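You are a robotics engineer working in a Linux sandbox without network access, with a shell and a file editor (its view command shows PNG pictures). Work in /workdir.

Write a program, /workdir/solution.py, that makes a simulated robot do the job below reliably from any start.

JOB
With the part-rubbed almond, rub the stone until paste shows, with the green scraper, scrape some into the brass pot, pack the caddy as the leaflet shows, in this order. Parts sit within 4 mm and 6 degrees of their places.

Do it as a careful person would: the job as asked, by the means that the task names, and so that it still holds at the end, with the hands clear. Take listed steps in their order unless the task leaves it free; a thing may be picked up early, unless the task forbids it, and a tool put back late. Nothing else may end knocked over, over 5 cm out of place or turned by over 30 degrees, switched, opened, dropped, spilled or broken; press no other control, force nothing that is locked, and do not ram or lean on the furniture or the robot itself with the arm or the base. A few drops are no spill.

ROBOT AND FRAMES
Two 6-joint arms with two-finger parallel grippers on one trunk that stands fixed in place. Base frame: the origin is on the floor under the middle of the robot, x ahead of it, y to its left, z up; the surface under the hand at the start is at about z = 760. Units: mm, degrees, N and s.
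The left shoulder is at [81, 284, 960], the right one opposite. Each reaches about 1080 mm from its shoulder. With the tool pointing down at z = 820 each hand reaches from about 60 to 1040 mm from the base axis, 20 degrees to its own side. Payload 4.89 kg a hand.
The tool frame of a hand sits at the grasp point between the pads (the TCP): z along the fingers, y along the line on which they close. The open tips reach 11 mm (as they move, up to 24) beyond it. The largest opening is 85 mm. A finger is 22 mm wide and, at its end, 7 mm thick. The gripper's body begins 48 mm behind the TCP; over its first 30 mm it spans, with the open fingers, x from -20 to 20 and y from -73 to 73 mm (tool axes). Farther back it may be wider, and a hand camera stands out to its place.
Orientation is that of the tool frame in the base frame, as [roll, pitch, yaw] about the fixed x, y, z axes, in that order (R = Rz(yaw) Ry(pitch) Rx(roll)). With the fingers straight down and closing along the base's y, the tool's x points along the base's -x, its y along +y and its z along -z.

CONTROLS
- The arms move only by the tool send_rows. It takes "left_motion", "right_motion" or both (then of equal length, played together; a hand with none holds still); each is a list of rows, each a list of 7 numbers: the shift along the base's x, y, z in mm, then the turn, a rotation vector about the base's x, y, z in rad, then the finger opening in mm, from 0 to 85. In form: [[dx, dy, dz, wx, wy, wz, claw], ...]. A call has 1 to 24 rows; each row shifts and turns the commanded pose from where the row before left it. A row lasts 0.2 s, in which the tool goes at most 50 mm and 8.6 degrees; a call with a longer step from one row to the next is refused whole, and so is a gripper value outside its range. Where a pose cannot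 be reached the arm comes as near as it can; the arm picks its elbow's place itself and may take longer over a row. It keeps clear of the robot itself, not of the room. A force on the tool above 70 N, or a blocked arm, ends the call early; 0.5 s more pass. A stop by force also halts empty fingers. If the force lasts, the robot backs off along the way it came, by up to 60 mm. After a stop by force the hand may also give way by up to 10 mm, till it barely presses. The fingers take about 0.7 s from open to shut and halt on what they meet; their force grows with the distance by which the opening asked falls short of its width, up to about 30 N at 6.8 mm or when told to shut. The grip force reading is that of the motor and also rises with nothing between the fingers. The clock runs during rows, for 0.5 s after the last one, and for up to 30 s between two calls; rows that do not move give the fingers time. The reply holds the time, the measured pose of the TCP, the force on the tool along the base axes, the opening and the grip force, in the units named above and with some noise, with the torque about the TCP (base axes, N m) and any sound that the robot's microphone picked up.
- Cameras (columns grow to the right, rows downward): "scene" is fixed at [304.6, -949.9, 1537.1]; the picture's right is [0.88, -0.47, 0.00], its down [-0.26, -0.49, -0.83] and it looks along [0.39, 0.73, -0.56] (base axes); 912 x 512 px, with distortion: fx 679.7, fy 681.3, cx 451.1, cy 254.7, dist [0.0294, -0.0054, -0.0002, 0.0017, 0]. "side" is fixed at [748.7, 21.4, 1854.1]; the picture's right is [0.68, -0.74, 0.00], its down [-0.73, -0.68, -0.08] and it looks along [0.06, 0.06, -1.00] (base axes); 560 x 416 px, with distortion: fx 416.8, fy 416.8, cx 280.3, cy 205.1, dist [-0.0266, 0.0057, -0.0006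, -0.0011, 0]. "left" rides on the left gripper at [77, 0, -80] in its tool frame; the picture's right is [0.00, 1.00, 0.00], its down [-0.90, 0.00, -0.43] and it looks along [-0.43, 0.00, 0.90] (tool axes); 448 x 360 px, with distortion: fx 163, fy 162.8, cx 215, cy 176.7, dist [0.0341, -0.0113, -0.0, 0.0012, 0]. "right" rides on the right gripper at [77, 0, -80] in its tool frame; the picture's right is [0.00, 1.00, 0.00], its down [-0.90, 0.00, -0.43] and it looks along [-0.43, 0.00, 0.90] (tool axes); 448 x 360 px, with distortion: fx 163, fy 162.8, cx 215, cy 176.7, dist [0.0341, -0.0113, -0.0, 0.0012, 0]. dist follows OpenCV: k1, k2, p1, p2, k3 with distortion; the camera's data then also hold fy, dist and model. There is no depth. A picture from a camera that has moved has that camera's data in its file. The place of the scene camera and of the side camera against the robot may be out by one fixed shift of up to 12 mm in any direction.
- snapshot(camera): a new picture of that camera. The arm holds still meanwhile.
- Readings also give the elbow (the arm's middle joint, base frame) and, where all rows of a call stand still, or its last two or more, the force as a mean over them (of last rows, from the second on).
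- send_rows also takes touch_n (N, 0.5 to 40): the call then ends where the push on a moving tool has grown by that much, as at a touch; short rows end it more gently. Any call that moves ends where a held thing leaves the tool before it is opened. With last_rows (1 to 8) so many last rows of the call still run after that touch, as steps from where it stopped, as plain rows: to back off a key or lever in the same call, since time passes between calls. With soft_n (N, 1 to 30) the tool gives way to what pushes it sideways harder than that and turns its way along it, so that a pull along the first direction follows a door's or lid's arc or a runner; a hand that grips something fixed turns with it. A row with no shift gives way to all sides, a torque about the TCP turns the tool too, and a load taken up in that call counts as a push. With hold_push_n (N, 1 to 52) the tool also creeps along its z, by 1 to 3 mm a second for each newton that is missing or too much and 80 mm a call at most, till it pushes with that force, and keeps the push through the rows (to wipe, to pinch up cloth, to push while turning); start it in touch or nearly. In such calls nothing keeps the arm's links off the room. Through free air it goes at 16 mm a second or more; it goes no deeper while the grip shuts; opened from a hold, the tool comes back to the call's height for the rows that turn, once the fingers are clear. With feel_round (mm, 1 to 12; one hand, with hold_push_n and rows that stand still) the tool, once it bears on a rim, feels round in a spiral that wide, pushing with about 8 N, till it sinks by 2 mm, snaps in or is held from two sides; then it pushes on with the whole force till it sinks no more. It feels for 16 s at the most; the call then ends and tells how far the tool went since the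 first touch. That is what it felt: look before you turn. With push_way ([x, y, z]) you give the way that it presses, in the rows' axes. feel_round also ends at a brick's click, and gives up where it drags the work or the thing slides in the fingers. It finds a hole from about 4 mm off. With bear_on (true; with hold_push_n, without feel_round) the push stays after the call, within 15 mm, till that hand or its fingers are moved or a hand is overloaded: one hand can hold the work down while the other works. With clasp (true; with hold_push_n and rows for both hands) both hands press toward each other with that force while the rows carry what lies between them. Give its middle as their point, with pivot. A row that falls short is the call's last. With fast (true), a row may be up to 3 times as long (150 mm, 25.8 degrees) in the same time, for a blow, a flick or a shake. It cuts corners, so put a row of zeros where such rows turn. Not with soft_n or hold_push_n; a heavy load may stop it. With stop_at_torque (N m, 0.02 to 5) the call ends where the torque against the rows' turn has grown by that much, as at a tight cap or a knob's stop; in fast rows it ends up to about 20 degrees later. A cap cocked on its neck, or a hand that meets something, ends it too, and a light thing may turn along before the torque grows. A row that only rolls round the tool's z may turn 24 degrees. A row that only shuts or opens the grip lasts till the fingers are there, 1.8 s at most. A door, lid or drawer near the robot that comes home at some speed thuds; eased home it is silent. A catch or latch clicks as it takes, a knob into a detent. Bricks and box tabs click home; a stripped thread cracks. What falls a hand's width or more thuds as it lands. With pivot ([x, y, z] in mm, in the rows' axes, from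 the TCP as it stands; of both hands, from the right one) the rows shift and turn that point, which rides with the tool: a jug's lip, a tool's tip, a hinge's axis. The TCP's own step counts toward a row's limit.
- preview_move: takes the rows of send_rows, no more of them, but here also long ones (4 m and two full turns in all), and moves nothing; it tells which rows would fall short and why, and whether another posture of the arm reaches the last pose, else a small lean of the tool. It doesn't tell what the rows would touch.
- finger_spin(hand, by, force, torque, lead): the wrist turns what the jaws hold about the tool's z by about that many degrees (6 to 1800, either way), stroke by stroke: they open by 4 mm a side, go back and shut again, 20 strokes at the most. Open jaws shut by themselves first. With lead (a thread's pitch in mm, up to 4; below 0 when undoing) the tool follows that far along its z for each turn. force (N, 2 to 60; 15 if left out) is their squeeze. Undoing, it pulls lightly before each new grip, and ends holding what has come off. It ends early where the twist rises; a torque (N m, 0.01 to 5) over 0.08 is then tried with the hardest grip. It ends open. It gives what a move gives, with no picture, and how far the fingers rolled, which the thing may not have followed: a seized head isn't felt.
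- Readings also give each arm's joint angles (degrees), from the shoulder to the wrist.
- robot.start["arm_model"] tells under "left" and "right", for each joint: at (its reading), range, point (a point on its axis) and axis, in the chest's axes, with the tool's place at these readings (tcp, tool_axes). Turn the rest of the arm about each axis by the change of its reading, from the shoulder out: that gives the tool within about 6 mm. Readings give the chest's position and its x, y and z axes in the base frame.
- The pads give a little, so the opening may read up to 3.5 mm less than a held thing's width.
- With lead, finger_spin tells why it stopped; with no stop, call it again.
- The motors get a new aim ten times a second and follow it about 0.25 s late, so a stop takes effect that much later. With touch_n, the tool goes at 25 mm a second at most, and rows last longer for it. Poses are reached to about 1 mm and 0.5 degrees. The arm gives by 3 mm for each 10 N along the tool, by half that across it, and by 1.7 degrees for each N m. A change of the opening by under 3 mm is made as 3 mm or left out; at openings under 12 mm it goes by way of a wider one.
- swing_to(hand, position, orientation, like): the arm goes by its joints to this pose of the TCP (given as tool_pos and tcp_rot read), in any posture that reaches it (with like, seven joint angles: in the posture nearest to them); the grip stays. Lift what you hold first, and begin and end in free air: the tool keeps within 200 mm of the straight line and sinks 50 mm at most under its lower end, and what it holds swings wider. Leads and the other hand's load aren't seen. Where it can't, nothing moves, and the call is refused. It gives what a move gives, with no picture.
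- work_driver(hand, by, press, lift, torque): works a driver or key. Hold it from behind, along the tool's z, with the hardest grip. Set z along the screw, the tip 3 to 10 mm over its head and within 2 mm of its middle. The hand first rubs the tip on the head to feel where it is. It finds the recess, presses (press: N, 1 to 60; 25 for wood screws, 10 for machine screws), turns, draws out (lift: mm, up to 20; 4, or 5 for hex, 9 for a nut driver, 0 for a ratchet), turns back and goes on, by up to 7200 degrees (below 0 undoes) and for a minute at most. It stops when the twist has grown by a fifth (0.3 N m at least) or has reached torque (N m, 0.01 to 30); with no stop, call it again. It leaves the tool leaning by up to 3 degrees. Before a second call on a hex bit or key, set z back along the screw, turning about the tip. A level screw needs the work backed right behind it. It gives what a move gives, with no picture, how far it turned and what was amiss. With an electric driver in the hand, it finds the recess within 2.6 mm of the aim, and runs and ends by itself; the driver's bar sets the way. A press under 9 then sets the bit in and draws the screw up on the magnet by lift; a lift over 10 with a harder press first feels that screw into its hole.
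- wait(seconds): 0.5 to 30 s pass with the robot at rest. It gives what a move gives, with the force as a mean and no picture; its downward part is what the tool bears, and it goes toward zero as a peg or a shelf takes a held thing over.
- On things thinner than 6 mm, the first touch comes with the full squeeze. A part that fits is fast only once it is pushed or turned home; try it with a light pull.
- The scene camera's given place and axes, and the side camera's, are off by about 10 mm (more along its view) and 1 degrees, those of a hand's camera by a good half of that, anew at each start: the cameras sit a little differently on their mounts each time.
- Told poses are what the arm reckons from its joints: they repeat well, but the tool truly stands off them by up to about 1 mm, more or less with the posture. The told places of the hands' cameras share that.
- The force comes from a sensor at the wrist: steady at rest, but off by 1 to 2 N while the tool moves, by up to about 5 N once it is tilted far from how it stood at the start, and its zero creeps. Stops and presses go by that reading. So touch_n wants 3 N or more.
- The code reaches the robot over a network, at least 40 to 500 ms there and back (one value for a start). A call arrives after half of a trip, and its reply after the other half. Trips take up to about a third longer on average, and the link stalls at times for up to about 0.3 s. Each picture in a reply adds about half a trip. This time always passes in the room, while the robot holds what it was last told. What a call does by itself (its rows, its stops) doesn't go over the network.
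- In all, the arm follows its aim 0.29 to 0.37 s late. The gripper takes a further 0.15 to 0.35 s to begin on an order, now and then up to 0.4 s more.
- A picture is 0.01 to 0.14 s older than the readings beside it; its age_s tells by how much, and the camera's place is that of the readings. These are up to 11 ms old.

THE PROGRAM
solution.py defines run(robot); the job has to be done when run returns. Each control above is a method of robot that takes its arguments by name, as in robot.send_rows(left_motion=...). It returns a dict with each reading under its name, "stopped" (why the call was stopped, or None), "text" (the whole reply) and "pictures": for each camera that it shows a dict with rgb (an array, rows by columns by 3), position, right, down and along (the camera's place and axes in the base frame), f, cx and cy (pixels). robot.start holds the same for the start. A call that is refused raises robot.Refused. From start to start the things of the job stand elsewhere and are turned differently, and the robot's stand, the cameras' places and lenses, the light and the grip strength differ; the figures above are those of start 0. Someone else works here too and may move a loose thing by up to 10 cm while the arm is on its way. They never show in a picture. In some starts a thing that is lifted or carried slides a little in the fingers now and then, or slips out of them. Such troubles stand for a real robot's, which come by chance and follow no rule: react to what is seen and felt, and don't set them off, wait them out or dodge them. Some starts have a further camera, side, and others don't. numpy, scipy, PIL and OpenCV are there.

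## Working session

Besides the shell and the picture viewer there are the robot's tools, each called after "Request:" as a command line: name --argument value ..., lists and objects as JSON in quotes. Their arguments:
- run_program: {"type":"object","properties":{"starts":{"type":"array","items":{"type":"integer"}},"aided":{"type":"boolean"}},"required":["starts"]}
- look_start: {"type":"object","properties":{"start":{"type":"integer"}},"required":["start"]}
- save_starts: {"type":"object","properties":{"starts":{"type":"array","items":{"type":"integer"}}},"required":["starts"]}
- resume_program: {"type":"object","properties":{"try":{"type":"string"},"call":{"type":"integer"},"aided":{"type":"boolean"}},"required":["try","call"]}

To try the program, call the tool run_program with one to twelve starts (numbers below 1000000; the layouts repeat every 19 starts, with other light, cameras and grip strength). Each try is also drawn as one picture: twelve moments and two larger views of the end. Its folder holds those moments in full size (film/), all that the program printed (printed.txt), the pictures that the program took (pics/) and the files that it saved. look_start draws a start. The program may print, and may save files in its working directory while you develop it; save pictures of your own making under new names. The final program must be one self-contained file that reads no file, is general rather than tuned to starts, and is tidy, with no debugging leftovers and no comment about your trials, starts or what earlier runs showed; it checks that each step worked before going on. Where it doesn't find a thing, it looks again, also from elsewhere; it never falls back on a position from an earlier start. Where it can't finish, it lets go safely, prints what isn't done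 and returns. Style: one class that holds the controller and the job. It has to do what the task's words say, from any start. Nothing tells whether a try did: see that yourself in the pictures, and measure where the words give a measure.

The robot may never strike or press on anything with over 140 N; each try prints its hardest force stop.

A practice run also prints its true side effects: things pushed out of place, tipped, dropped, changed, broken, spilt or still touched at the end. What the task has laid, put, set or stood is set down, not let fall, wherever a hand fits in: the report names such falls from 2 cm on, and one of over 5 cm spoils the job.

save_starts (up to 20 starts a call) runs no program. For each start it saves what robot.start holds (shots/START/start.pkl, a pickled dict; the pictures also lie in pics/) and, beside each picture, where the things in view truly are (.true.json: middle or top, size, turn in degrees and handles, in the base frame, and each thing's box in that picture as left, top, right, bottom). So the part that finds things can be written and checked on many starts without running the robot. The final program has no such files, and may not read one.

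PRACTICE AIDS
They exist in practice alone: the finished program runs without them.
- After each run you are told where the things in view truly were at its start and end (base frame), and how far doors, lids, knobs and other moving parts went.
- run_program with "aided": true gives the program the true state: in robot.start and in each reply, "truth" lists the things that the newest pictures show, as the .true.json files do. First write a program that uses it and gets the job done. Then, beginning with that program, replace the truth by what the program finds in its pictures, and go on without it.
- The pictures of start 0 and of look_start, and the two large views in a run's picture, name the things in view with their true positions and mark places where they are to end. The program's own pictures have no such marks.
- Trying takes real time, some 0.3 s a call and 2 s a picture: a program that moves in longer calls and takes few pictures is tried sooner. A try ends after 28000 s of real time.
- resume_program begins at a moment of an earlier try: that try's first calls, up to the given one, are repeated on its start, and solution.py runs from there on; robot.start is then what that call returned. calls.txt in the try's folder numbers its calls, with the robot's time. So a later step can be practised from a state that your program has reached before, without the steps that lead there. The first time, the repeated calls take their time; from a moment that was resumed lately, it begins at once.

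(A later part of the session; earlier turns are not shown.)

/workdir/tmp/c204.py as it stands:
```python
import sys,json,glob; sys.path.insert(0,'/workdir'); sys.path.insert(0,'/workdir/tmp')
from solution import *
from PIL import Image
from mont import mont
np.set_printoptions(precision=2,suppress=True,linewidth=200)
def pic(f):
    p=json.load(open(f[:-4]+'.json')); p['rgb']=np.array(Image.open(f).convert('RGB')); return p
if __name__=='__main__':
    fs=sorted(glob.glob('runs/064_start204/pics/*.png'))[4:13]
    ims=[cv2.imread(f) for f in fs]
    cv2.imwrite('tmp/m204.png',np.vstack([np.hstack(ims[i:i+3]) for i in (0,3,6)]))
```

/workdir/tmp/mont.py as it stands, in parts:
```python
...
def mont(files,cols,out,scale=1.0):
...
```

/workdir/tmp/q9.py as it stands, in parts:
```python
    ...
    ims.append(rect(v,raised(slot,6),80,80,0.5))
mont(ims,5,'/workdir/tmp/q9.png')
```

View /workdir/tmp/v105.png

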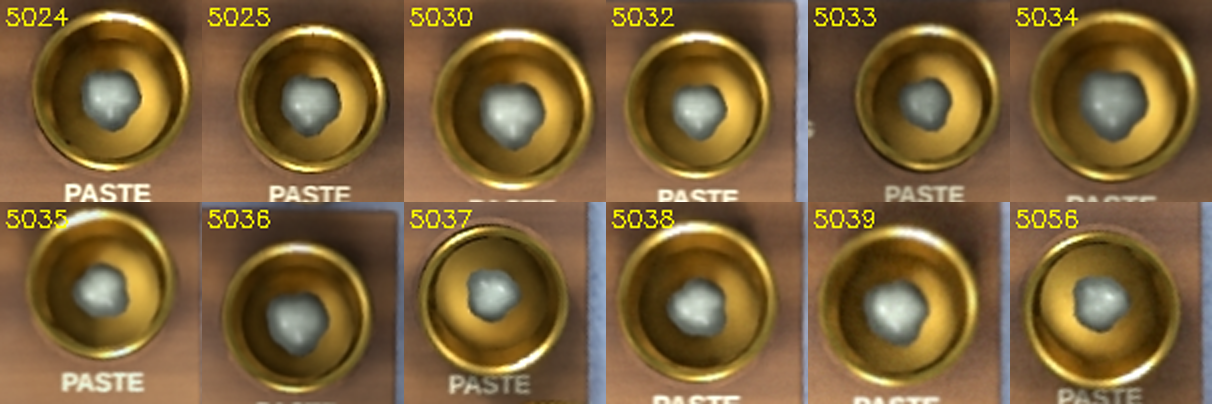

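```bash
cd /workdir && cmp solution.py tmp/build_105.py && echo same && wc -l solution.py && python3 -c "
for s in range(5057,5100): print(s, s%19, end=' | ')" && cat tmp/v105.py
```

```text
same
1467 solution.py
5057 3 | 5058 4 | 5059 5 | 5060 6 | 5061 7 | 5062 8 | 5063 9 | 5064 10 | 5065 11 | 5066 12 | 5067 13 | 5068 14 | 5069 15 | 5070 16 | 5071 17 | 5072 18 | 5073 0 | 5074 1 | 5075 2 | 5076 3 | 5077 4 | 5078 5 | 5079 6 | 5080 7 | 5081 8 | 5082 9 | 5083 10 | 5084 11 | 5085 12 | 5086 13 | 5087 14 | 5088 15 | 5089 16 | 5090 17 | 5091 18 | 5092 0 | 5093 1 | 5094 2 | 5095 3 | 5096 4 | 5097 5 | 5098 6 | 5099 7 | from c204 import *
# caddy; scraper pot spatula sandalwood turmeric nutmeg lid  (x y z yaw)
E={5024:"675 -18 769 -84 669 61 777 -84 698 -124 783 0 709 60 774 -83 627 72 778 -84 638 -28 777 -83 707 -57 779 -85 699 -125 803 0",
5025:"686 -113 769 -89 687 -34 777 -89 700 -220 783 0 727 -37 774 -89 648 -18 778 -89 650 -117 777 -88 715 -151 779 -90 700 -220 803 0",
5030:"675 -73 769 -89 676 6 777 -89 688 -181 783 0 714 2 774 -89 636 23 778 91 637 -78 777 -89 703 -113 779 -90 689 -181 803 0",
5032:"709 -25 769 -87 707 54 777 -87 725 -133 783 0 747 51 774 -87 667 69 778 -87 672 -31 777 -87 739 -64 779 -88 726 -132 803 0",
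5033:"582 -246 769 -97 594 -168 777 -98 580 -355 783 0 632 -178 774 -98 559 -146 778 -98 545 -245 777 -97 606 -290 779 -98 580 -355 803 0",
5034:"720 -130 769 -87 719 -50 777 -87 738 -237 783 0 758 -53 774 -87 679 -35 778 93 684 -137 777 -87 751 -169 779 -88 737 -237 803 0",
5035:"707 11 769 -106 730 86 777 -106 689 -96 783 0 766 70 774 -106 698 112 778 -106 671 17 777 -105 723 -36 779 -107 690 -96 803 0",
5036:"721 -52 769 -85 717 25 777 -85 742 -159 783 0 757 26 774 -85 677 40 778 -85 686 -59 777 -85 753 -90 779 -86 743 -159 803 0",
5037:"608 -102 769 71 580 -175 777 72 631 5 783 0 545 -159 774 71 612 -204 778 71 644 -110 777 71 594 -54 779 70 631 5 803 0",
5038:"659 -120 769 -106 684 -45 777 -106 640 -228 783 0 719 -61 774 -106 651 -18 778 -107 623 -113 777 -106 675 -168 779 -108 640 -227 803 0",
5039:"613 -37 769 -70 589 37 777 -70 660 -135 783 0 627 47 774 -70 546 39 778 -70 579 -53 777 -70 653 -65 779 -70 660 -135 803 0",
5056:"608 -102 769 71 581 -175 777 72 630 5 783 0 545 -158 774 71 612 -204 778 71 644 -108 777 71 593 -55 779 70 630 5 803 0"}
N='scraper pot spatula sandalwood turmeric nutmeg lid'.split(); Z=[777,783,774,778,777,779,803]
def rect(v,P,h): return np.clip(sample(v,grid(P,h,h,h/50))*[155,172,200],0,255).astype(np.uint8)[::-1,:,::-1].copy()
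ims=[]
for s,t in E.items():
    a=np.array(t.split(),float).reshape(-1,4); C=level(a[0],760,a[0,3])
    d=[np.linalg.norm(apply(np.linalg.inv(C),[*p[:2],0])[:2]-PARTS[n].slot[:2]) for n,p in zip(N,a[1:])]
    y=[abs(wrap(p[3]-a[0,3],PARTS[n].period)) for n,p in zip(N,a[1:]) if PARTS[n].period]
    slot=C@level((108,12),15); cand=[]
    for f in sorted(glob.glob(f'runs/105_start{s}/pics/*.png'))[14:]:
        if np.linalg.norm(np.array(json.load(open(f[:-4]+'.json'))['position'][:2])-slot[:2,3])<70:
            v=make_view(pic(f),np.zeros(6)); cand.append((paste_in_pot(v,raised(slot,-5))*(fit(v,PARTS['pot'],raised(slot,-5),WOOD_HUES,(10,4,2))[1]>0.2),rect(v,slot,40)))
    w,im=max(cand,key=lambda c:c[0]); cv2.putText(im,str(s),(2,12),0,0.4,(0,255,255),1); ims.append(im)
    print(s,'max mm %.1f'%max(d),N[np.argmax(d)],'deg',max(y),'dz',np.abs(a[1:,2]-Z).max(),'dab %.0f'%w)
mont(ims,6,'tmp/v105.png',2)
```

Request:
run_program --starts '[5059,5060,5061,5064,5065,5066,5067,5069,5057,5058]'

```text
start 5059: the program ran to its end; ended at 899 s after 392 calls; force stops 0; side effects: none; picture: runs/106_start5059/film.png
truly, at the start (base frame, mm): part-rubbed almond middle [900.0, -175.0, 779.0], turned 122.0 degrees; rubbing stone middle [908.0, -164.0, 769.0], turned -116.0 degrees; green scraper middle [720.0, 11.0, 767.0], turned 1.0 degrees; brass pot middle [804.0, -362.0, 773.0], turned -68.0 degrees; teak caddy middle [628.0, -182.0, 769.0], turned 105.0 degrees; face-pack spatula middle [598.0, -519.0, 764.0], turned 154.0 degrees; sandalwood stick middle [699.0, 73.0, 768.0], turned -21.0 degrees; turmeric root middle [741.0, 134.0, 767.0], turned 7.0 degrees; nutmeg middle [696.0, 188.0, 769.0], turned -30.0 degrees; pot lid middle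 [688.0, -416.0, 773.0], turned -111.0 degrees; almond middle [813.0, 14.0, 764.0], turned -56.0 degrees; almond middle [833.0, 160.0, 764.0], turned 24.0 degrees; almond middle [855.0, 75.0, 768.0], turned 99.0 degrees; wide steel bowl middle [870.0, 70.0, 776.0], turned -96.0 degrees; almond middle [868.0, 56.0, 768.0], turned -76.0 degrees; almond middle [874.0, 86.0, 768.0], turned 74.0 degrees
truly, at the end (base frame, mm): part-rubbed almond middle [881.0, -191.0, 779.0], turned 126.0 degrees; rubbing stone middle [909.0, -165.0, 769.0], turned -117.0 degrees; green scraper middle [647.0, -255.0, 777.0], turned 106.0 degrees; brass pot middle [587.0, -81.0, 783.0], turned -68.0 degrees; teak caddy middle [628.0, -182.0, 769.0], turned 105.0 degrees; face-pack spatula middle [609.0, -264.0, 774.0], turned 106.0 degrees; sandalwood stick middle [689.0, -263.0, 778.0], turned 106.0 degrees; turmeric root middle [662.0, -167.0, 777.0], turned 106.0 degrees; nutmeg middle [590.0, -149.0, 779.0], turned 105.0 degrees; pot lid middle [587.0, -81.0, 803.0], turned -115.0 degrees; right table drawer middle [644.0, -500.0, 645.0], slid to 0.0 (shut 0.0, open 300.0); teaspoon middle [814.0, -588.0, 767.0], turned -10.0 degrees; small steel bowl middle [817.0, -457.0, 775.0], turned -96.0 degrees; lid middle [851.0, -677.0, 800.0], turned -96.0 degrees
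truly, parts that move: right table drawer slides from 0 (shut) to 300 (open) mm: 0 at the start, 0 to 0 on the way, 0 at the end
Trying to pack the turmeric: the turmeric slipped out of the fingers
Done.

start 5060: the program ran to its end; ended at 828 s after 371 calls; force stops 0; side effects: none; picture: runs/106_start5060/film.png
truly, at the start (base frame, mm): part-rubbed almond middle [886.0, -241.0, 779.0], turned 152.0 degrees; rubbing stone middle [887.0, -227.0, 769.0], turned -86.0 degrees; green scraper middle [631.0, -20.0, 767.0], turned -6.0 degrees; brass pot middle [791.0, -370.0, 773.0], turned -94.0 degrees; teak caddy middle [604.0, -221.0, 769.0], turned -60.0 degrees; face-pack spatula middle [614.0, -547.0, 764.0], turned 13.0 degrees; sandalwood stick middle [644.0, 42.0, 768.0], turned -158.0 degrees; turmeric root middle [692.0, 118.0, 767.0], turned -23.0 degrees; nutmeg middle [660.0, 177.0, 769.0], turned -11.0 degrees; pot lid middle [628.0, -462.0, 773.0], turned -88.0 degrees; small steel bowl middle [795.0, -486.0, 775.0], turned -94.0 degrees; almond middle [790.0, 132.0, 764.0], turned 26.0 degrees; almond middle [775.0, -14.0, 764.0], turned -54.0 degrees; almond middle [814.0, 48.0, 768.0], turned 101.0 degrees; wide steel bowl middle [829.0, 43.0, 776.0], turned -94.0 degrees; almond middle [833.0, 59.0, 768.0], turned 76.0 degrees
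truly, at the end (base frame, mm): part-rubbed almond middle [877.0, -261.0, 779.0], turned 155.0 degrees; rubbing stone middle [889.0, -227.0, 769.0], turned -86.0 degrees; green scraper middle [565.0, -151.0, 777.0], turned -60.0 degrees; brass pot middle [669.0, -308.0, 783.0], turned -94.0 degrees; teak caddy middle [604.0, -221.0, 769.0], turned -60.0 degrees; face-pack spatula middle [602.0, -135.0, 774.0], turned -60.0 degrees; sandalwood stick middle [525.0, -156.0, 778.0], turned 120.0 degrees; turmeric root middle [575.0, -243.0, 777.0], turned -59.0 degrees; nutmeg middle [648.0, -241.0, 779.0], turned -61.0 degrees; pot lid middle [668.0, -308.0, 803.0], turned -88.0 degrees; right table drawer middle [623.0, -534.0, 645.0], slid to 0.0 (shut 0.0, open 300.0); small steel bowl middle [795.0, -486.0, 775.0], turned -94.0 degrees; teaspoon middle [796.0, -616.0, 767.0], turned -8.0 degrees; lid middle [836.0, -704.0, 800.0], turned -94.0 degrees; little glass jar middle [836.0, -704.0, 781.0], turned -94.0 degrees
truly, parts that move: right table drawer slides from 0 (shut) to 300 (open) mm: 0 at the start, 0 to 0 on the way, 0 at the end
Done.

start 5061: the program ran to its end; ended at 767 s after 357 calls; force stops 0; side effects: none; picture: runs/106_start5061/film.png
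truly, at the start (base frame, mm): part-rubbed almond middle [909.0, -246.0, 779.0], turned 129.0 degrees; rubbing stone middle [916.0, -234.0, 769.0], turned -109.0 degrees; green scraper middle [667.0, 4.0, 767.0], turned -3.0 degrees; brass pot middle [844.0, -373.0, 773.0], turned -104.0 degrees; teak caddy middle [655.0, -200.0, 769.0], turned -127.0 degrees; face-pack spatula middle [645.0, -519.0, 764.0], turned -169.0 degrees; sandalwood stick middle [694.0, 57.0, 768.0], turned 150.0 degrees; turmeric root middle [708.0, 131.0, 767.0], turned 19.0 degrees; nutmeg middle [736.0, 189.0, 769.0], turned -18.0 degrees; pot lid middle [703.0, -422.0, 773.0], turned -95.0 degrees; small steel bowl middle [831.0, -475.0, 775.0], turned -96.0 degrees; almond middle [833.0, -4.0, 764.0], turned -56.0 degrees; almond middle [854.0, 142.0, 764.0], turned 24.0 degrees; left table drawer middle [727.0, 110.0, 645.0], slid to 0.0 (shut 0.0, open 300.0); almond middle [875.0, 57.0, 768.0], turned 99.0 degrees; fluted steel plate middle [919.0, -227.0, 771.0], turned -109.0 degrees
truly, at the end (base frame, mm): part-rubbed almond middle [892.0, -266.0, 779.0], turned 131.0 degrees; rubbing stone middle [918.0, -237.0, 769.0], turned -111.0 degrees; green scraper middle [703.0, -138.0, 777.0], turned -126.0 degrees; brass pot middle [600.0, -294.0, 783.0], turned -103.0 degrees; teak caddy middle [655.0, -200.0, 769.0], turned -127.0 degrees; face-pack spatula middle [732.0, -166.0, 774.0], turned -126.0 degrees; sandalwood stick middle [683.0, -101.0, 778.0], turned 53.0 degrees; turmeric root middle [623.0, -181.0, 777.0], turned -126.0 degrees; nutmeg middle [653.0, -248.0, 779.0], turned -128.0 degrees; pot lid middle [600.0, -294.0, 803.0], turned -95.0 degrees; right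 table drawer middle [658.0, -516.0, 645.0], slid to 0.0 (shut 0.0, open 300.0); small steel bowl middle [831.0, -475.0, 775.0], turned -96.0 degrees; teaspoon middle [827.0, -606.0, 767.0], turned -10.0 degrees
truly, parts that move: left table drawer slides from 0 (shut) to 300 (open) mm: 0 at the start, 0 to 0 on the way, 0 at the end; right table drawer slides from 0 (shut) to 300 (open) mm: 0 at the start, 0 to 0 on the way, 0 at the end
Done.

start 5064: the program ran to its end; ended at 777 s after 341 calls; force stops 0; side effects: none; picture: runs/106_start5064/film.png
truly, at the start (base frame, mm): part-rubbed almond middle [846.0, -130.0, 779.0], turned 137.0 degrees; rubbing stone middle [851.0, -116.0, 769.0], turned -101.0 degrees; green scraper middle [667.0, 83.0, 767.0], turned -9.0 degrees; brass pot middle [816.0, -266.0, 773.0], turned -95.0 degrees; teak caddy middle [616.0, -126.0, 769.0], turned -111.0 degrees; face-pack spatula middle [676.0, -447.0, 764.0], turned 173.0 degrees; sandalwood stick middle [605.0, 152.0, 768.0], turned 31.0 degrees; turmeric root middle [657.0, 216.0, 767.0], turned -3.0 degrees; nutmeg middle [669.0, 285.0, 769.0], turned 5.0 degrees; pot lid middle [664.0, -343.0, 773.0], turned -95.0 degrees; almond middle [763.0, 100.0, 764.0], turned -50.0 degrees; almond middle [798.0, 165.0, 768.0], turned 105.0 degrees; almond middle [768.0, 247.0, 764.0], turned 30.0 degrees; wide steel bowl middle [814.0, 161.0, 776.0], turned -90.0 degrees; almond middle [814.0, 147.0, 768.0], turned -70.0 degrees; almond middle [816.0, 177.0, 768.0], turned 80.0 degrees
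truly, at the end (base frame, mm): part-rubbed almond middle [834.0, -148.0, 779.0], turned 140.0 degrees; rubbing stone middle [853.0, -117.0, 769.0], turned -101.0 degrees; green scraper middle [645.0, -53.0, 777.0], turned -111.0 degrees; brass pot middle [588.0, -231.0, 783.0], turned -96.0 degrees; teak caddy middle [616.0, -126.0, 769.0], turned -111.0 degrees; face-pack spatula middle [681.0, -70.0, 774.0], turned -110.0 degrees; sandalwood stick middle [615.0, -23.0, 778.0], turned -111.0 degrees; turmeric root middle [579.0, -117.0, 777.0], turned -110.0 degrees; nutmeg middle [627.0, -175.0, 779.0], turned -112.0 degrees; pot lid middle [588.0, -231.0, 803.0], turned -95.0 degrees; right table drawer middle [648.0, -429.0, 645.0], slid to 0.0 (shut 0.0, open 300.0); hand mirror middle [807.0, 486.0, 766.0], turned -82.0 degrees; lid middle [871.0, -583.0, 800.0], turned -90.0 degrees
truly, parts that move: left table drawer slides from 0 (shut) to 300 (open) mm: 0 at the start, 0 to 0 on the way, 0 at the end; right table drawer slides from 0 (shut) to 300 (open) mm: 0 at the start, 0 to 0 on the way, 0 at the end
Done.

start 5065: the program ran to its end; ended at 1009 s after 496 calls; force stops 0; side effects: none; picture: runs/106_start5065/film.png
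truly, at the start (base frame, mm): part-rubbed almond middle [850.0, 43.0, 779.0], turned -173.0 degrees; rubbing stone middle [843.0, 56.0, 769.0], turned -51.0 degrees; green scraper middle [520.0, 149.0, 767.0], turned -153.0 degrees; brass pot middle [737.0, -158.0, 773.0], turned -104.0 degrees; teak caddy middle [603.0, -62.0, 769.0], turned -88.0 degrees; face-pack spatula middle [651.0, -345.0, 764.0], turned 8.0 degrees; sandalwood stick middle [559.0, 254.0, 768.0], turned -163.0 degrees; turmeric root middle [599.0, 316.0, 767.0], turned -17.0 degrees; nutmeg middle [592.0, 366.0, 769.0], turned -10.0 degrees; pot lid middle [688.0, -267.0, 773.0], turned -71.0 degrees; almond middle [689.0, 350.0, 764.0], turned 37.0 degrees; almond middle [728.0, 272.0, 768.0], turned 112.0 degrees; wide steel bowl middle [744.0, 270.0, 776.0], turned -83.0 degrees; almond middle [745.0, 286.0, 768.0], turned 87.0 degrees; almond middle [701.0, 203.0, 764.0], turned -43.0 degrees; almond middle [746.0, 256.0, 768.0], turned -63.0 degrees
truly, at the end (base frame, mm): part-rubbed almond middle [859.0, 19.0, 779.0], turned -167.0 degrees; rubbing stone middle [846.0, 55.0, 769.0], turned -51.0 degrees; green scraper middle [602.0, 16.0, 777.0], turned -89.0 degrees; brass pot middle [617.0, -170.0, 783.0], turned -99.0 degrees; teak caddy middle [602.0, -62.0, 769.0], turned -88.0 degrees; face-pack spatula middle [641.0, 15.0, 774.0], turned -89.0 degrees; sandalwood stick middle [563.0, 33.0, 778.0], turned 92.0 degrees; turmeric root middle [567.0, -69.0, 777.0], turned -89.0 degrees; nutmeg middle [632.0, -102.0, 779.0], turned -90.0 degrees; pot lid middle [617.0, -169.0, 803.0], turned -63.0 degrees; hand mirror middle [701.0, 592.0, 766.0], turned -75.0 degrees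; almond middle [689.0, 350.0, 764.0], turned 37.0 degrees
Trying to pack the lid: the lid slipped out of the fingers
Trying to pack the lid: the lid does not sink into its place
Clearing the hands: the lid slipped out of the fingers
Done.

start 5066: the program ran to its end; ended at 762 s after 335 calls; force stops 0; side effects: none; picture: runs/106_start5066/film.png
truly, at the start (base frame, mm): part-rubbed almond middle [806.0, -218.0, 779.0], turned 145.0 degrees; rubbing stone middle [809.0, -204.0, 769.0], turned -93.0 degrees; green scraper middle [518.0, 16.0, 767.0], turned 95.0 degrees; brass pot middle [716.0, -367.0, 773.0], turned -85.0 degrees; teak caddy middle [561.0, -224.0, 769.0], turned -99.0 degrees; face-pack spatula middle [527.0, -519.0, 764.0], turned 95.0 degrees; sandalwood stick middle [608.0, 44.0, 768.0], turned 6.0 degrees; turmeric root middle [605.0, 128.0, 767.0], turned -15.0 degrees; nutmeg middle [582.0, 177.0, 769.0], turned 13.0 degrees; pot lid middle [620.0, -447.0, 773.0], turned -91.0 degrees; almond middle [711.0, 151.0, 764.0], turned 28.0 degrees; almond middle [737.0, 67.0, 768.0], turned 103.0 degrees; wide steel bowl middle [753.0, 63.0, 776.0], turned -92.0 degrees; almond middle [756.0, 79.0, 768.0], turned 78.0 degrees; almond middle [700.0, 4.0, 764.0], turned -52.0 degrees; almond middle [752.0, 49.0, 768.0], turned -72.0 degrees
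truly, at the end (base frame, mm): part-rubbed almond middle [795.0, -237.0, 779.0], turned 148.0 degrees; rubbing stone middle [812.0, -205.0, 769.0], turned -93.0 degrees; green scraper middle [576.0, -146.0, 777.0], turned -98.0 degrees; brass pot middle [557.0, -333.0, 783.0], turned -80.0 degrees; teak caddy middle [561.0, -224.0, 769.0], turned -99.0 degrees; face-pack spatula middle [613.0, -157.0, 774.0], turned -98.0 degrees; sandalwood stick middle [539.0, -124.0, 778.0], turned -99.0 degrees; turmeric root middle [524.0, -223.0, 777.0], turned -98.0 degrees; nutmeg middle [583.0, -268.0, 779.0], turned -99.0 degrees; pot lid middle [556.0, -334.0, 803.0], turned -91.0 degrees; small steel bowl middle [735.0, -466.0, 775.0], turned -92.0 degrees; right table drawer middle [566.0, -521.0, 645.0], slid to 0.0 (shut 0.0, open 300.0); teaspoon middle [741.0, -597.0, 767.0], turned -6.0 degrees; lid middle [784.0, -683.0, 800.0], turned -92.0 degrees; little glass jar middle [784.0, -683.0, 781.0], turned -92.0 degrees; sponge middle [738.0, -842.0, 776.0]
truly, parts that move: right table drawer slides from 0 (shut) to 300 (open) mm: 0 at the start, 0 to 0 on the way, 0 at the end; left table drawer slides from 0 (shut) to 300 (open) mm: 0 at the start, 0 to 0 on the way, 0 at the end
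Done.

start 5067: the program ran to its end; ended at 794 s after 371 calls; force stops 0; side effects: none; picture: runs/106_start5067/film.png
truly, at the start (base frame, mm): part-rubbed almond middle [886.0, -120.0, 779.0], turned 136.0 degrees; rubbing stone middle [892.0, -106.0, 769.0], turned -102.0 degrees; green scraper middle [664.0, 46.0, 767.0], turned 155.0 degrees; brass pot middle [835.0, -297.0, 773.0], turned -98.0 degrees; teak caddy middle [643.0, -166.0, 769.0], turned -113.0 degrees; face-pack spatula middle [704.0, -491.0, 764.0], turned 0.0 degrees; sandalwood stick middle [676.0, 114.0, 768.0], turned 177.0 degrees; turmeric root middle [706.0, 183.0, 767.0], turned 5.0 degrees; nutmeg middle [699.0, 224.0, 769.0], turned -16.0 degrees; pot lid middle [699.0, -404.0, 773.0], turned -99.0 degrees; almond middle [785.0, 55.0, 764.0], turned -50.0 degrees; almond middle [790.0, 202.0, 764.0], turned 30.0 degrees; almond middle [820.0, 120.0, 768.0], turned 105.0 degrees; wide steel bowl middle [835.0, 116.0, 776.0], turned -90.0 degrees; almond middle [835.0, 102.0, 768.0], turned -70.0 degrees; almond middle [838.0, 132.0, 768.0], turned 80.0 degrees
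truly, at the end (base frame, mm): part-rubbed almond middle [874.0, -137.0, 779.0], turned 140.0 degrees; rubbing stone middle [892.0, -106.0, 769.0], turned -102.0 degrees; green scraper middle [676.0, -94.0, 777.0], turned -113.0 degrees; brass pot middle [612.0, -271.0, 783.0], turned -98.0 degrees; teak caddy middle [643.0, -166.0, 769.0], turned -113.0 degrees; face-pack spatula middle [709.0, -113.0, 774.0], turned -113.0 degrees; sandalwood stick middle [646.0, -64.0, 778.0], turned 67.0 degrees; turmeric root middle [608.0, -155.0, 777.0], turned -112.0 degrees; nutmeg middle [653.0, -214.0, 779.0], turned -113.0 degrees; pot lid middle [612.0, -270.0, 803.0], turned -100.0 degrees; right table drawer middle [669.0, -474.0, 645.0], slid to 0.0 (shut 0.0, open 300.0)
truly, parts that move: right table drawer slides from 0 (shut) to 300 (open) mm: 0 at the start, 0 to 0 on the way, 0 at the end
Done.

start 5069: the program ran to its end; ended at 841 s after 412 calls; force stops 0; side effects: none; picture: runs/106_start5069/film.png
truly, at the start (base frame, mm): part-rubbed almond middle [853.0, -51.0, 779.0], turned 141.0 degrees; rubbing stone middle [857.0, -37.0, 769.0], turned -97.0 degrees; green scraper middle [602.0, 102.0, 767.0], turned -179.0 degrees; brass pot middle [791.0, -256.0, 773.0], turned -93.0 degrees; teak caddy middle [673.0, -91.0, 769.0], turned -92.0 degrees; face-pack spatula middle [603.0, -411.0, 764.0], turned -61.0 degrees; sandalwood stick middle [693.0, 171.0, 768.0], turned 13.0 degrees; turmeric root middle [692.0, 232.0, 767.0], turned -21.0 degrees; nutmeg middle [677.0, 284.0, 769.0], turned -14.0 degrees; pot lid middle [631.0, -293.0, 773.0], turned -86.0 degrees; almond middle [787.0, 278.0, 764.0], turned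 27.0 degrees; almond middle [812.0, 194.0, 768.0], turned 102.0 degrees; wide steel bowl middle [827.0, 189.0, 776.0], turned -93.0 degrees; almond middle [831.0, 205.0, 768.0], turned 77.0 degrees; almond middle [774.0, 131.0, 764.0], turned -53.0 degrees; almond middle [827.0, 175.0, 768.0], turned -73.0 degrees
truly, at the end (base frame, mm): part-rubbed almond middle [843.0, -70.0, 779.0], turned 145.0 degrees; rubbing stone middle [858.0, -37.0, 769.0], turned -97.0 degrees; green scraper middle [681.0, -13.0, 777.0], turned -92.0 degrees; brass pot middle [681.0, -200.0, 783.0], turned -94.0 degrees; teak caddy middle [674.0, -91.0, 769.0], turned -93.0 degrees; face-pack spatula middle [718.0, -19.0, 774.0], turned -92.0 degrees; sandalwood stick middle [641.0, 6.0, 778.0], turned -92.0 degrees; turmeric root middle [636.0, -94.0, 777.0], turned -91.0 degrees; nutmeg middle [700.0, -133.0, 779.0], turned -94.0 degrees; pot lid middle [681.0, -200.0, 803.0], turned -86.0 degrees; sponge middle [801.0, -715.0, 776.0]; lid middle [848.0, -557.0, 800.0], turned -93.0 degrees; right table drawer middle [633.0, -392.0, 645.0], slid to 0.0 (shut 0.0, open 300.0); little glass jar middle [848.0, -557.0, 781.0], turned -93.0 degrees; teaspoon middle [807.0, -470.0, 767.0], turned -7.0 degrees
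truly, parts that move: right table drawer slides from 0 (shut) to 300 (open) mm: 0 at the start, 0 to 0 on the way, 0 at the end
Trying to pack the scraper: the scraper does not sink into its place
Done.

start 5057: the program ran to its end; ended at 1109 s after 435 calls; force stops 0; side effects: none; picture: runs/106_start5057/film.png
truly, at the start (base frame, mm): part-rubbed almond middle [887.0, -77.0, 779.0], turned 121.0 degrees; rubbing stone middle [896.0, -65.0, 769.0], turned -117.0 degrees; green scraper middle [672.0, 77.0, 767.0], turned 172.0 degrees; brass pot middle [805.0, -251.0, 773.0], turned -83.0 degrees; teak caddy middle [659.0, -120.0, 769.0], turned -106.0 degrees; face-pack spatula middle [574.0, -424.0, 764.0], turned -93.0 degrees; sandalwood stick middle [688.0, 165.0, 768.0], turned 15.0 degrees; turmeric root middle [704.0, 234.0, 767.0], turned -3.0 degrees; nutmeg middle [685.0, 288.0, 769.0], turned 12.0 degrees; pot lid middle [695.0, -333.0, 773.0], turned -84.0 degrees; almond middle [816.0, 247.0, 764.0], turned 25.0 degrees; small steel bowl middle [808.0, -370.0, 775.0], turned -95.0 degrees; almond middle [838.0, 163.0, 768.0], turned 100.0 degrees; almond middle [798.0, 101.0, 764.0], turned -55.0 degrees; wide steel bowl middle [853.0, 158.0, 776.0], turned -95.0 degrees; almond middle [857.0, 173.0, 768.0], turned 75.0 degrees
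truly, at the end (base frame, mm): part-rubbed almond middle [850.0, -80.0, 779.0], turned 107.0 degrees; rubbing stone middle [894.0, -66.0, 769.0], turned -122.0 degrees; green scraper middle [684.0, -45.0, 777.0], turned -106.0 degrees; brass pot middle [640.0, -227.0, 783.0], turned -84.0 degrees; teak caddy middle [659.0, -120.0, 769.0], turned -106.0 degrees; face-pack spatula middle [719.0, -61.0, 774.0], turned -107.0 degrees; sandalwood stick middle [651.0, -19.0, 778.0], turned -106.0 degrees; turmeric root middle [623.0, -113.0, 777.0], turned -106.0 degrees; nutmeg middle [674.0, -166.0, 779.0], turned -108.0 degrees; pot lid middle [640.0, -227.0, 803.0], turned -84.0 degrees; sponge middle [792.0, -745.0, 776.0]; lid middle [845.0, -589.0, 800.0], turned -95.0 degrees; right table drawer middle [636.0, -416.0, 645.0], slid to 0.0 (shut 0.0, open 300.0); little glass jar middle [845.0, -589.0, 781.0], turned -95.0 degrees; teaspoon middle [807.0, -501.0, 767.0], turned -9.0 degrees
truly, parts that move: right table drawer slides from 0 (shut) to 300 (open) mm: 0 at the start, 0 to 0 on the way, 0 at the end; left table drawer slides from 0 (shut) to 300 (open) mm: 0 at the start, 0 to 0 on the way, 0 at the end
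Trying to rub the stone: the stone creeps away under the fingertips
Trying to rub the stone: the almond does not lie as it was left
Trying to put the stone back: the fingertips did not come down at the height they should
Trying to put the stone back: the fingertips did not come down at the height they should
Trying to put the stone back: the fingertips did not come down at the height they should
Trying to put the stone back: the fingertips did not come down at the height they should
Done.

start 5058: the program ran to its end; ended at 1109 s after 523 calls; force stops 0; side effects: none; picture: runs/106_start5058/film.png
truly, at the start (base frame, mm): part-rubbed almond middle [884.0, -7.0, 779.0], turned 166.0 degrees; rubbing stone middle [882.0, 8.0, 769.0], turned -72.0 degrees; green scraper middle [600.0, 193.0, 767.0], turned -10.0 degrees; brass pot middle [818.0, -152.0, 773.0], turned -70.0 degrees; teak caddy middle [613.0, -37.0, 769.0], turned -70.0 degrees; face-pack spatula middle [710.0, -356.0, 764.0], turned 107.0 degrees; sandalwood stick middle [592.0, 259.0, 768.0], turned 7.0 degrees; turmeric root middle [630.0, 319.0, 767.0], turned 33.0 degrees; nutmeg middle [639.0, 373.0, 769.0], turned 23.0 degrees; pot lid middle [661.0, -251.0, 773.0], turned -91.0 degrees; small steel bowl middle [832.0, -262.0, 775.0], turned -86.0 degrees; almond middle [745.0, 349.0, 764.0], turned 34.0 degrees; almond middle [749.0, 202.0, 764.0], turned -46.0 degrees; almond middle [780.0, 269.0, 768.0], turned 109.0 degrees; wide steel bowl middle [795.0, 266.0, 776.0], turned -86.0 degrees; almond middle [796.0, 252.0, 768.0], turned -66.0 degrees
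truly, at the end (base frame, mm): part-rubbed almond middle [909.0, -13.0, 779.0], turned -145.0 degrees; rubbing stone middle [882.0, 8.0, 769.0], turned -73.0 degrees; green scraper middle [588.0, 36.0, 777.0], turned -70.0 degrees; brass pot middle [661.0, -135.0, 783.0], turned -71.0 degrees; teak caddy middle [613.0, -37.0, 769.0], turned -70.0 degrees; face-pack spatula middle [626.0, 47.0, 774.0], turned -70.0 degrees; sandalwood stick middle [545.0, 40.0, 778.0], turned -70.0 degrees; turmeric root middle [578.0, -53.0, 777.0], turned -71.0 degrees; nutmeg middle [651.0, -66.0, 779.0], turned -72.0 degrees; pot lid middle [660.0, -135.0, 803.0], turned -92.0 degrees; hand mirror middle [768.0, 590.0, 766.0], turned -78.0 degrees; almond middle [745.0, 349.0, 764.0], turned 34.0 degrees
Trying to rub the stone: the almond does not lie as it was left
Done.
```

```bash
cd /workdir && cmp solution.py tmp/build_105.py && echo same && python3 - <<'EOF'
import re
s=open('tmp/v105.py').read()
new='''E={5059:"628 -182 769 105 647 -255 777 106 587 -81 783 0 609 -264 774 106 689 -263 778 106 662 -167 777 106 590 -149 779 105 587 -81 803 0",
5060:"604 -221 769 -60 565 -151 777 -60 669 -308 783 0 602 -135 774 -60 525 -156 778 120 575 -243 777 -59 648 -241 779 -61 668 -308 803 0",
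5061:"655 -200 769 -127 703 -138 777 -126 600 -294 783 0 732 -166 774 -126 683 -101 778 53 623 -181 777 -126 653 -248 779 -128 600 -294 803 0",
5064:"616 -126 769 -111 645 -53 777 -111 588 -231 783 0 681 -70 774 -110 615 -23 778 -111 579 -117 777 -110 627 -175 779 -112 588 -231 803 0",
5065:"602 -62 769 -88 602 16 777 -89 617 -170 783 0 641 15 774 -89 563 33 778 92 567 -69 777 -89 632 -102 779 -90 617 -169 803 0",
5066:"561 -224 769 -99 576 -146 777 -98 557 -333 783 0 613 -157 774 -98 539 -124 778 -99 524 -223 777 -98 583 -268 779 -99 556 -334 803 0",
5067:"643 -166 769 -113 676 -94 777 -113 612 -271 783 0 709 -113 774 -113 646 -64 778 67 608 -155 777 -112 653 -214 779 -113 612 -270 803 0",
5069:"674 -91 769 -93 681 -13 777 -92 681 -200 783 0 718 -19 774 -92 641 6 778 -92 636 -94 777 -91 700 -133 779 -94 681 -200 803 0",
5057:"659 -120 769 -106 684 -45 777 -106 640 -227 783 0 719 -61 774 -107 651 -19 778 -106 623 -113 777 -106 674 -166 779 -108 640 -227 803 0",
5058:"613 -37 769 -70 588 36 777 -70 661 -135 783 0 626 47 774 -70 545 40 778 -70 578 -53 777 -71 651 -66 779 -72 660 -135 803 0"}
'''
s=re.sub(r'E=\{.*?\}\n',lambda m:new,s,count=1,flags=re.S).replace('runs/105_','runs/106_').replace('v105.png','v106.png').replace('mont(ims,6','mont(ims,5')
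open('tmp/v106.py','w').write(s)
EOF
PYTHONPATH=tmp:. timeout 550 python3 tmp/v106.py
```

```text
sameTraceback (most recent call last):
  File "/workdir/tmp/v106.py", line 1, in <module>
    from c204 import *
  File "/workdir/tmp/c204.py", line 2, in <module>
    from solution import *
  File "/workdir/solution.py", line 9, in <module>
    import cv2
ModuleNotFoundError: No module named 'cv2'
```

```bash
cd /workdir && echo "PP=$PYTHONPATH"; timeout 550 python3 tmp/v106.py
```

```text
5059 max mm 3.0 scraper deg 1.0 dz 0.0 dab 23
5060 max mm 2.3 scraper deg 1.0 dz 0.0 dab 21
5061 max mm 1.5 spatula deg 1.0 dz 0.0 dab 20
5064 max mm 1.8 nutmeg deg 1.0 dz 0.0 dab 23
5065 max mm 2.5 turmeric deg 2.0 dz 0.0 dab 23
5066 max mm 1.5 scraper deg 1.0 dz 0.0 dab 24
5067 max mm 1.2 scraper deg 1.0 dz 0.0 dab 23
5069 max mm 1.3 sandalwood deg 2.0 dz 0.0 dab 22
5057 max mm 1.8 sandalwood deg 2.0 dz 0.0 dab 21
5058 max mm 2.2 nutmeg deg 2.0 dz 0.0 dab 21
```

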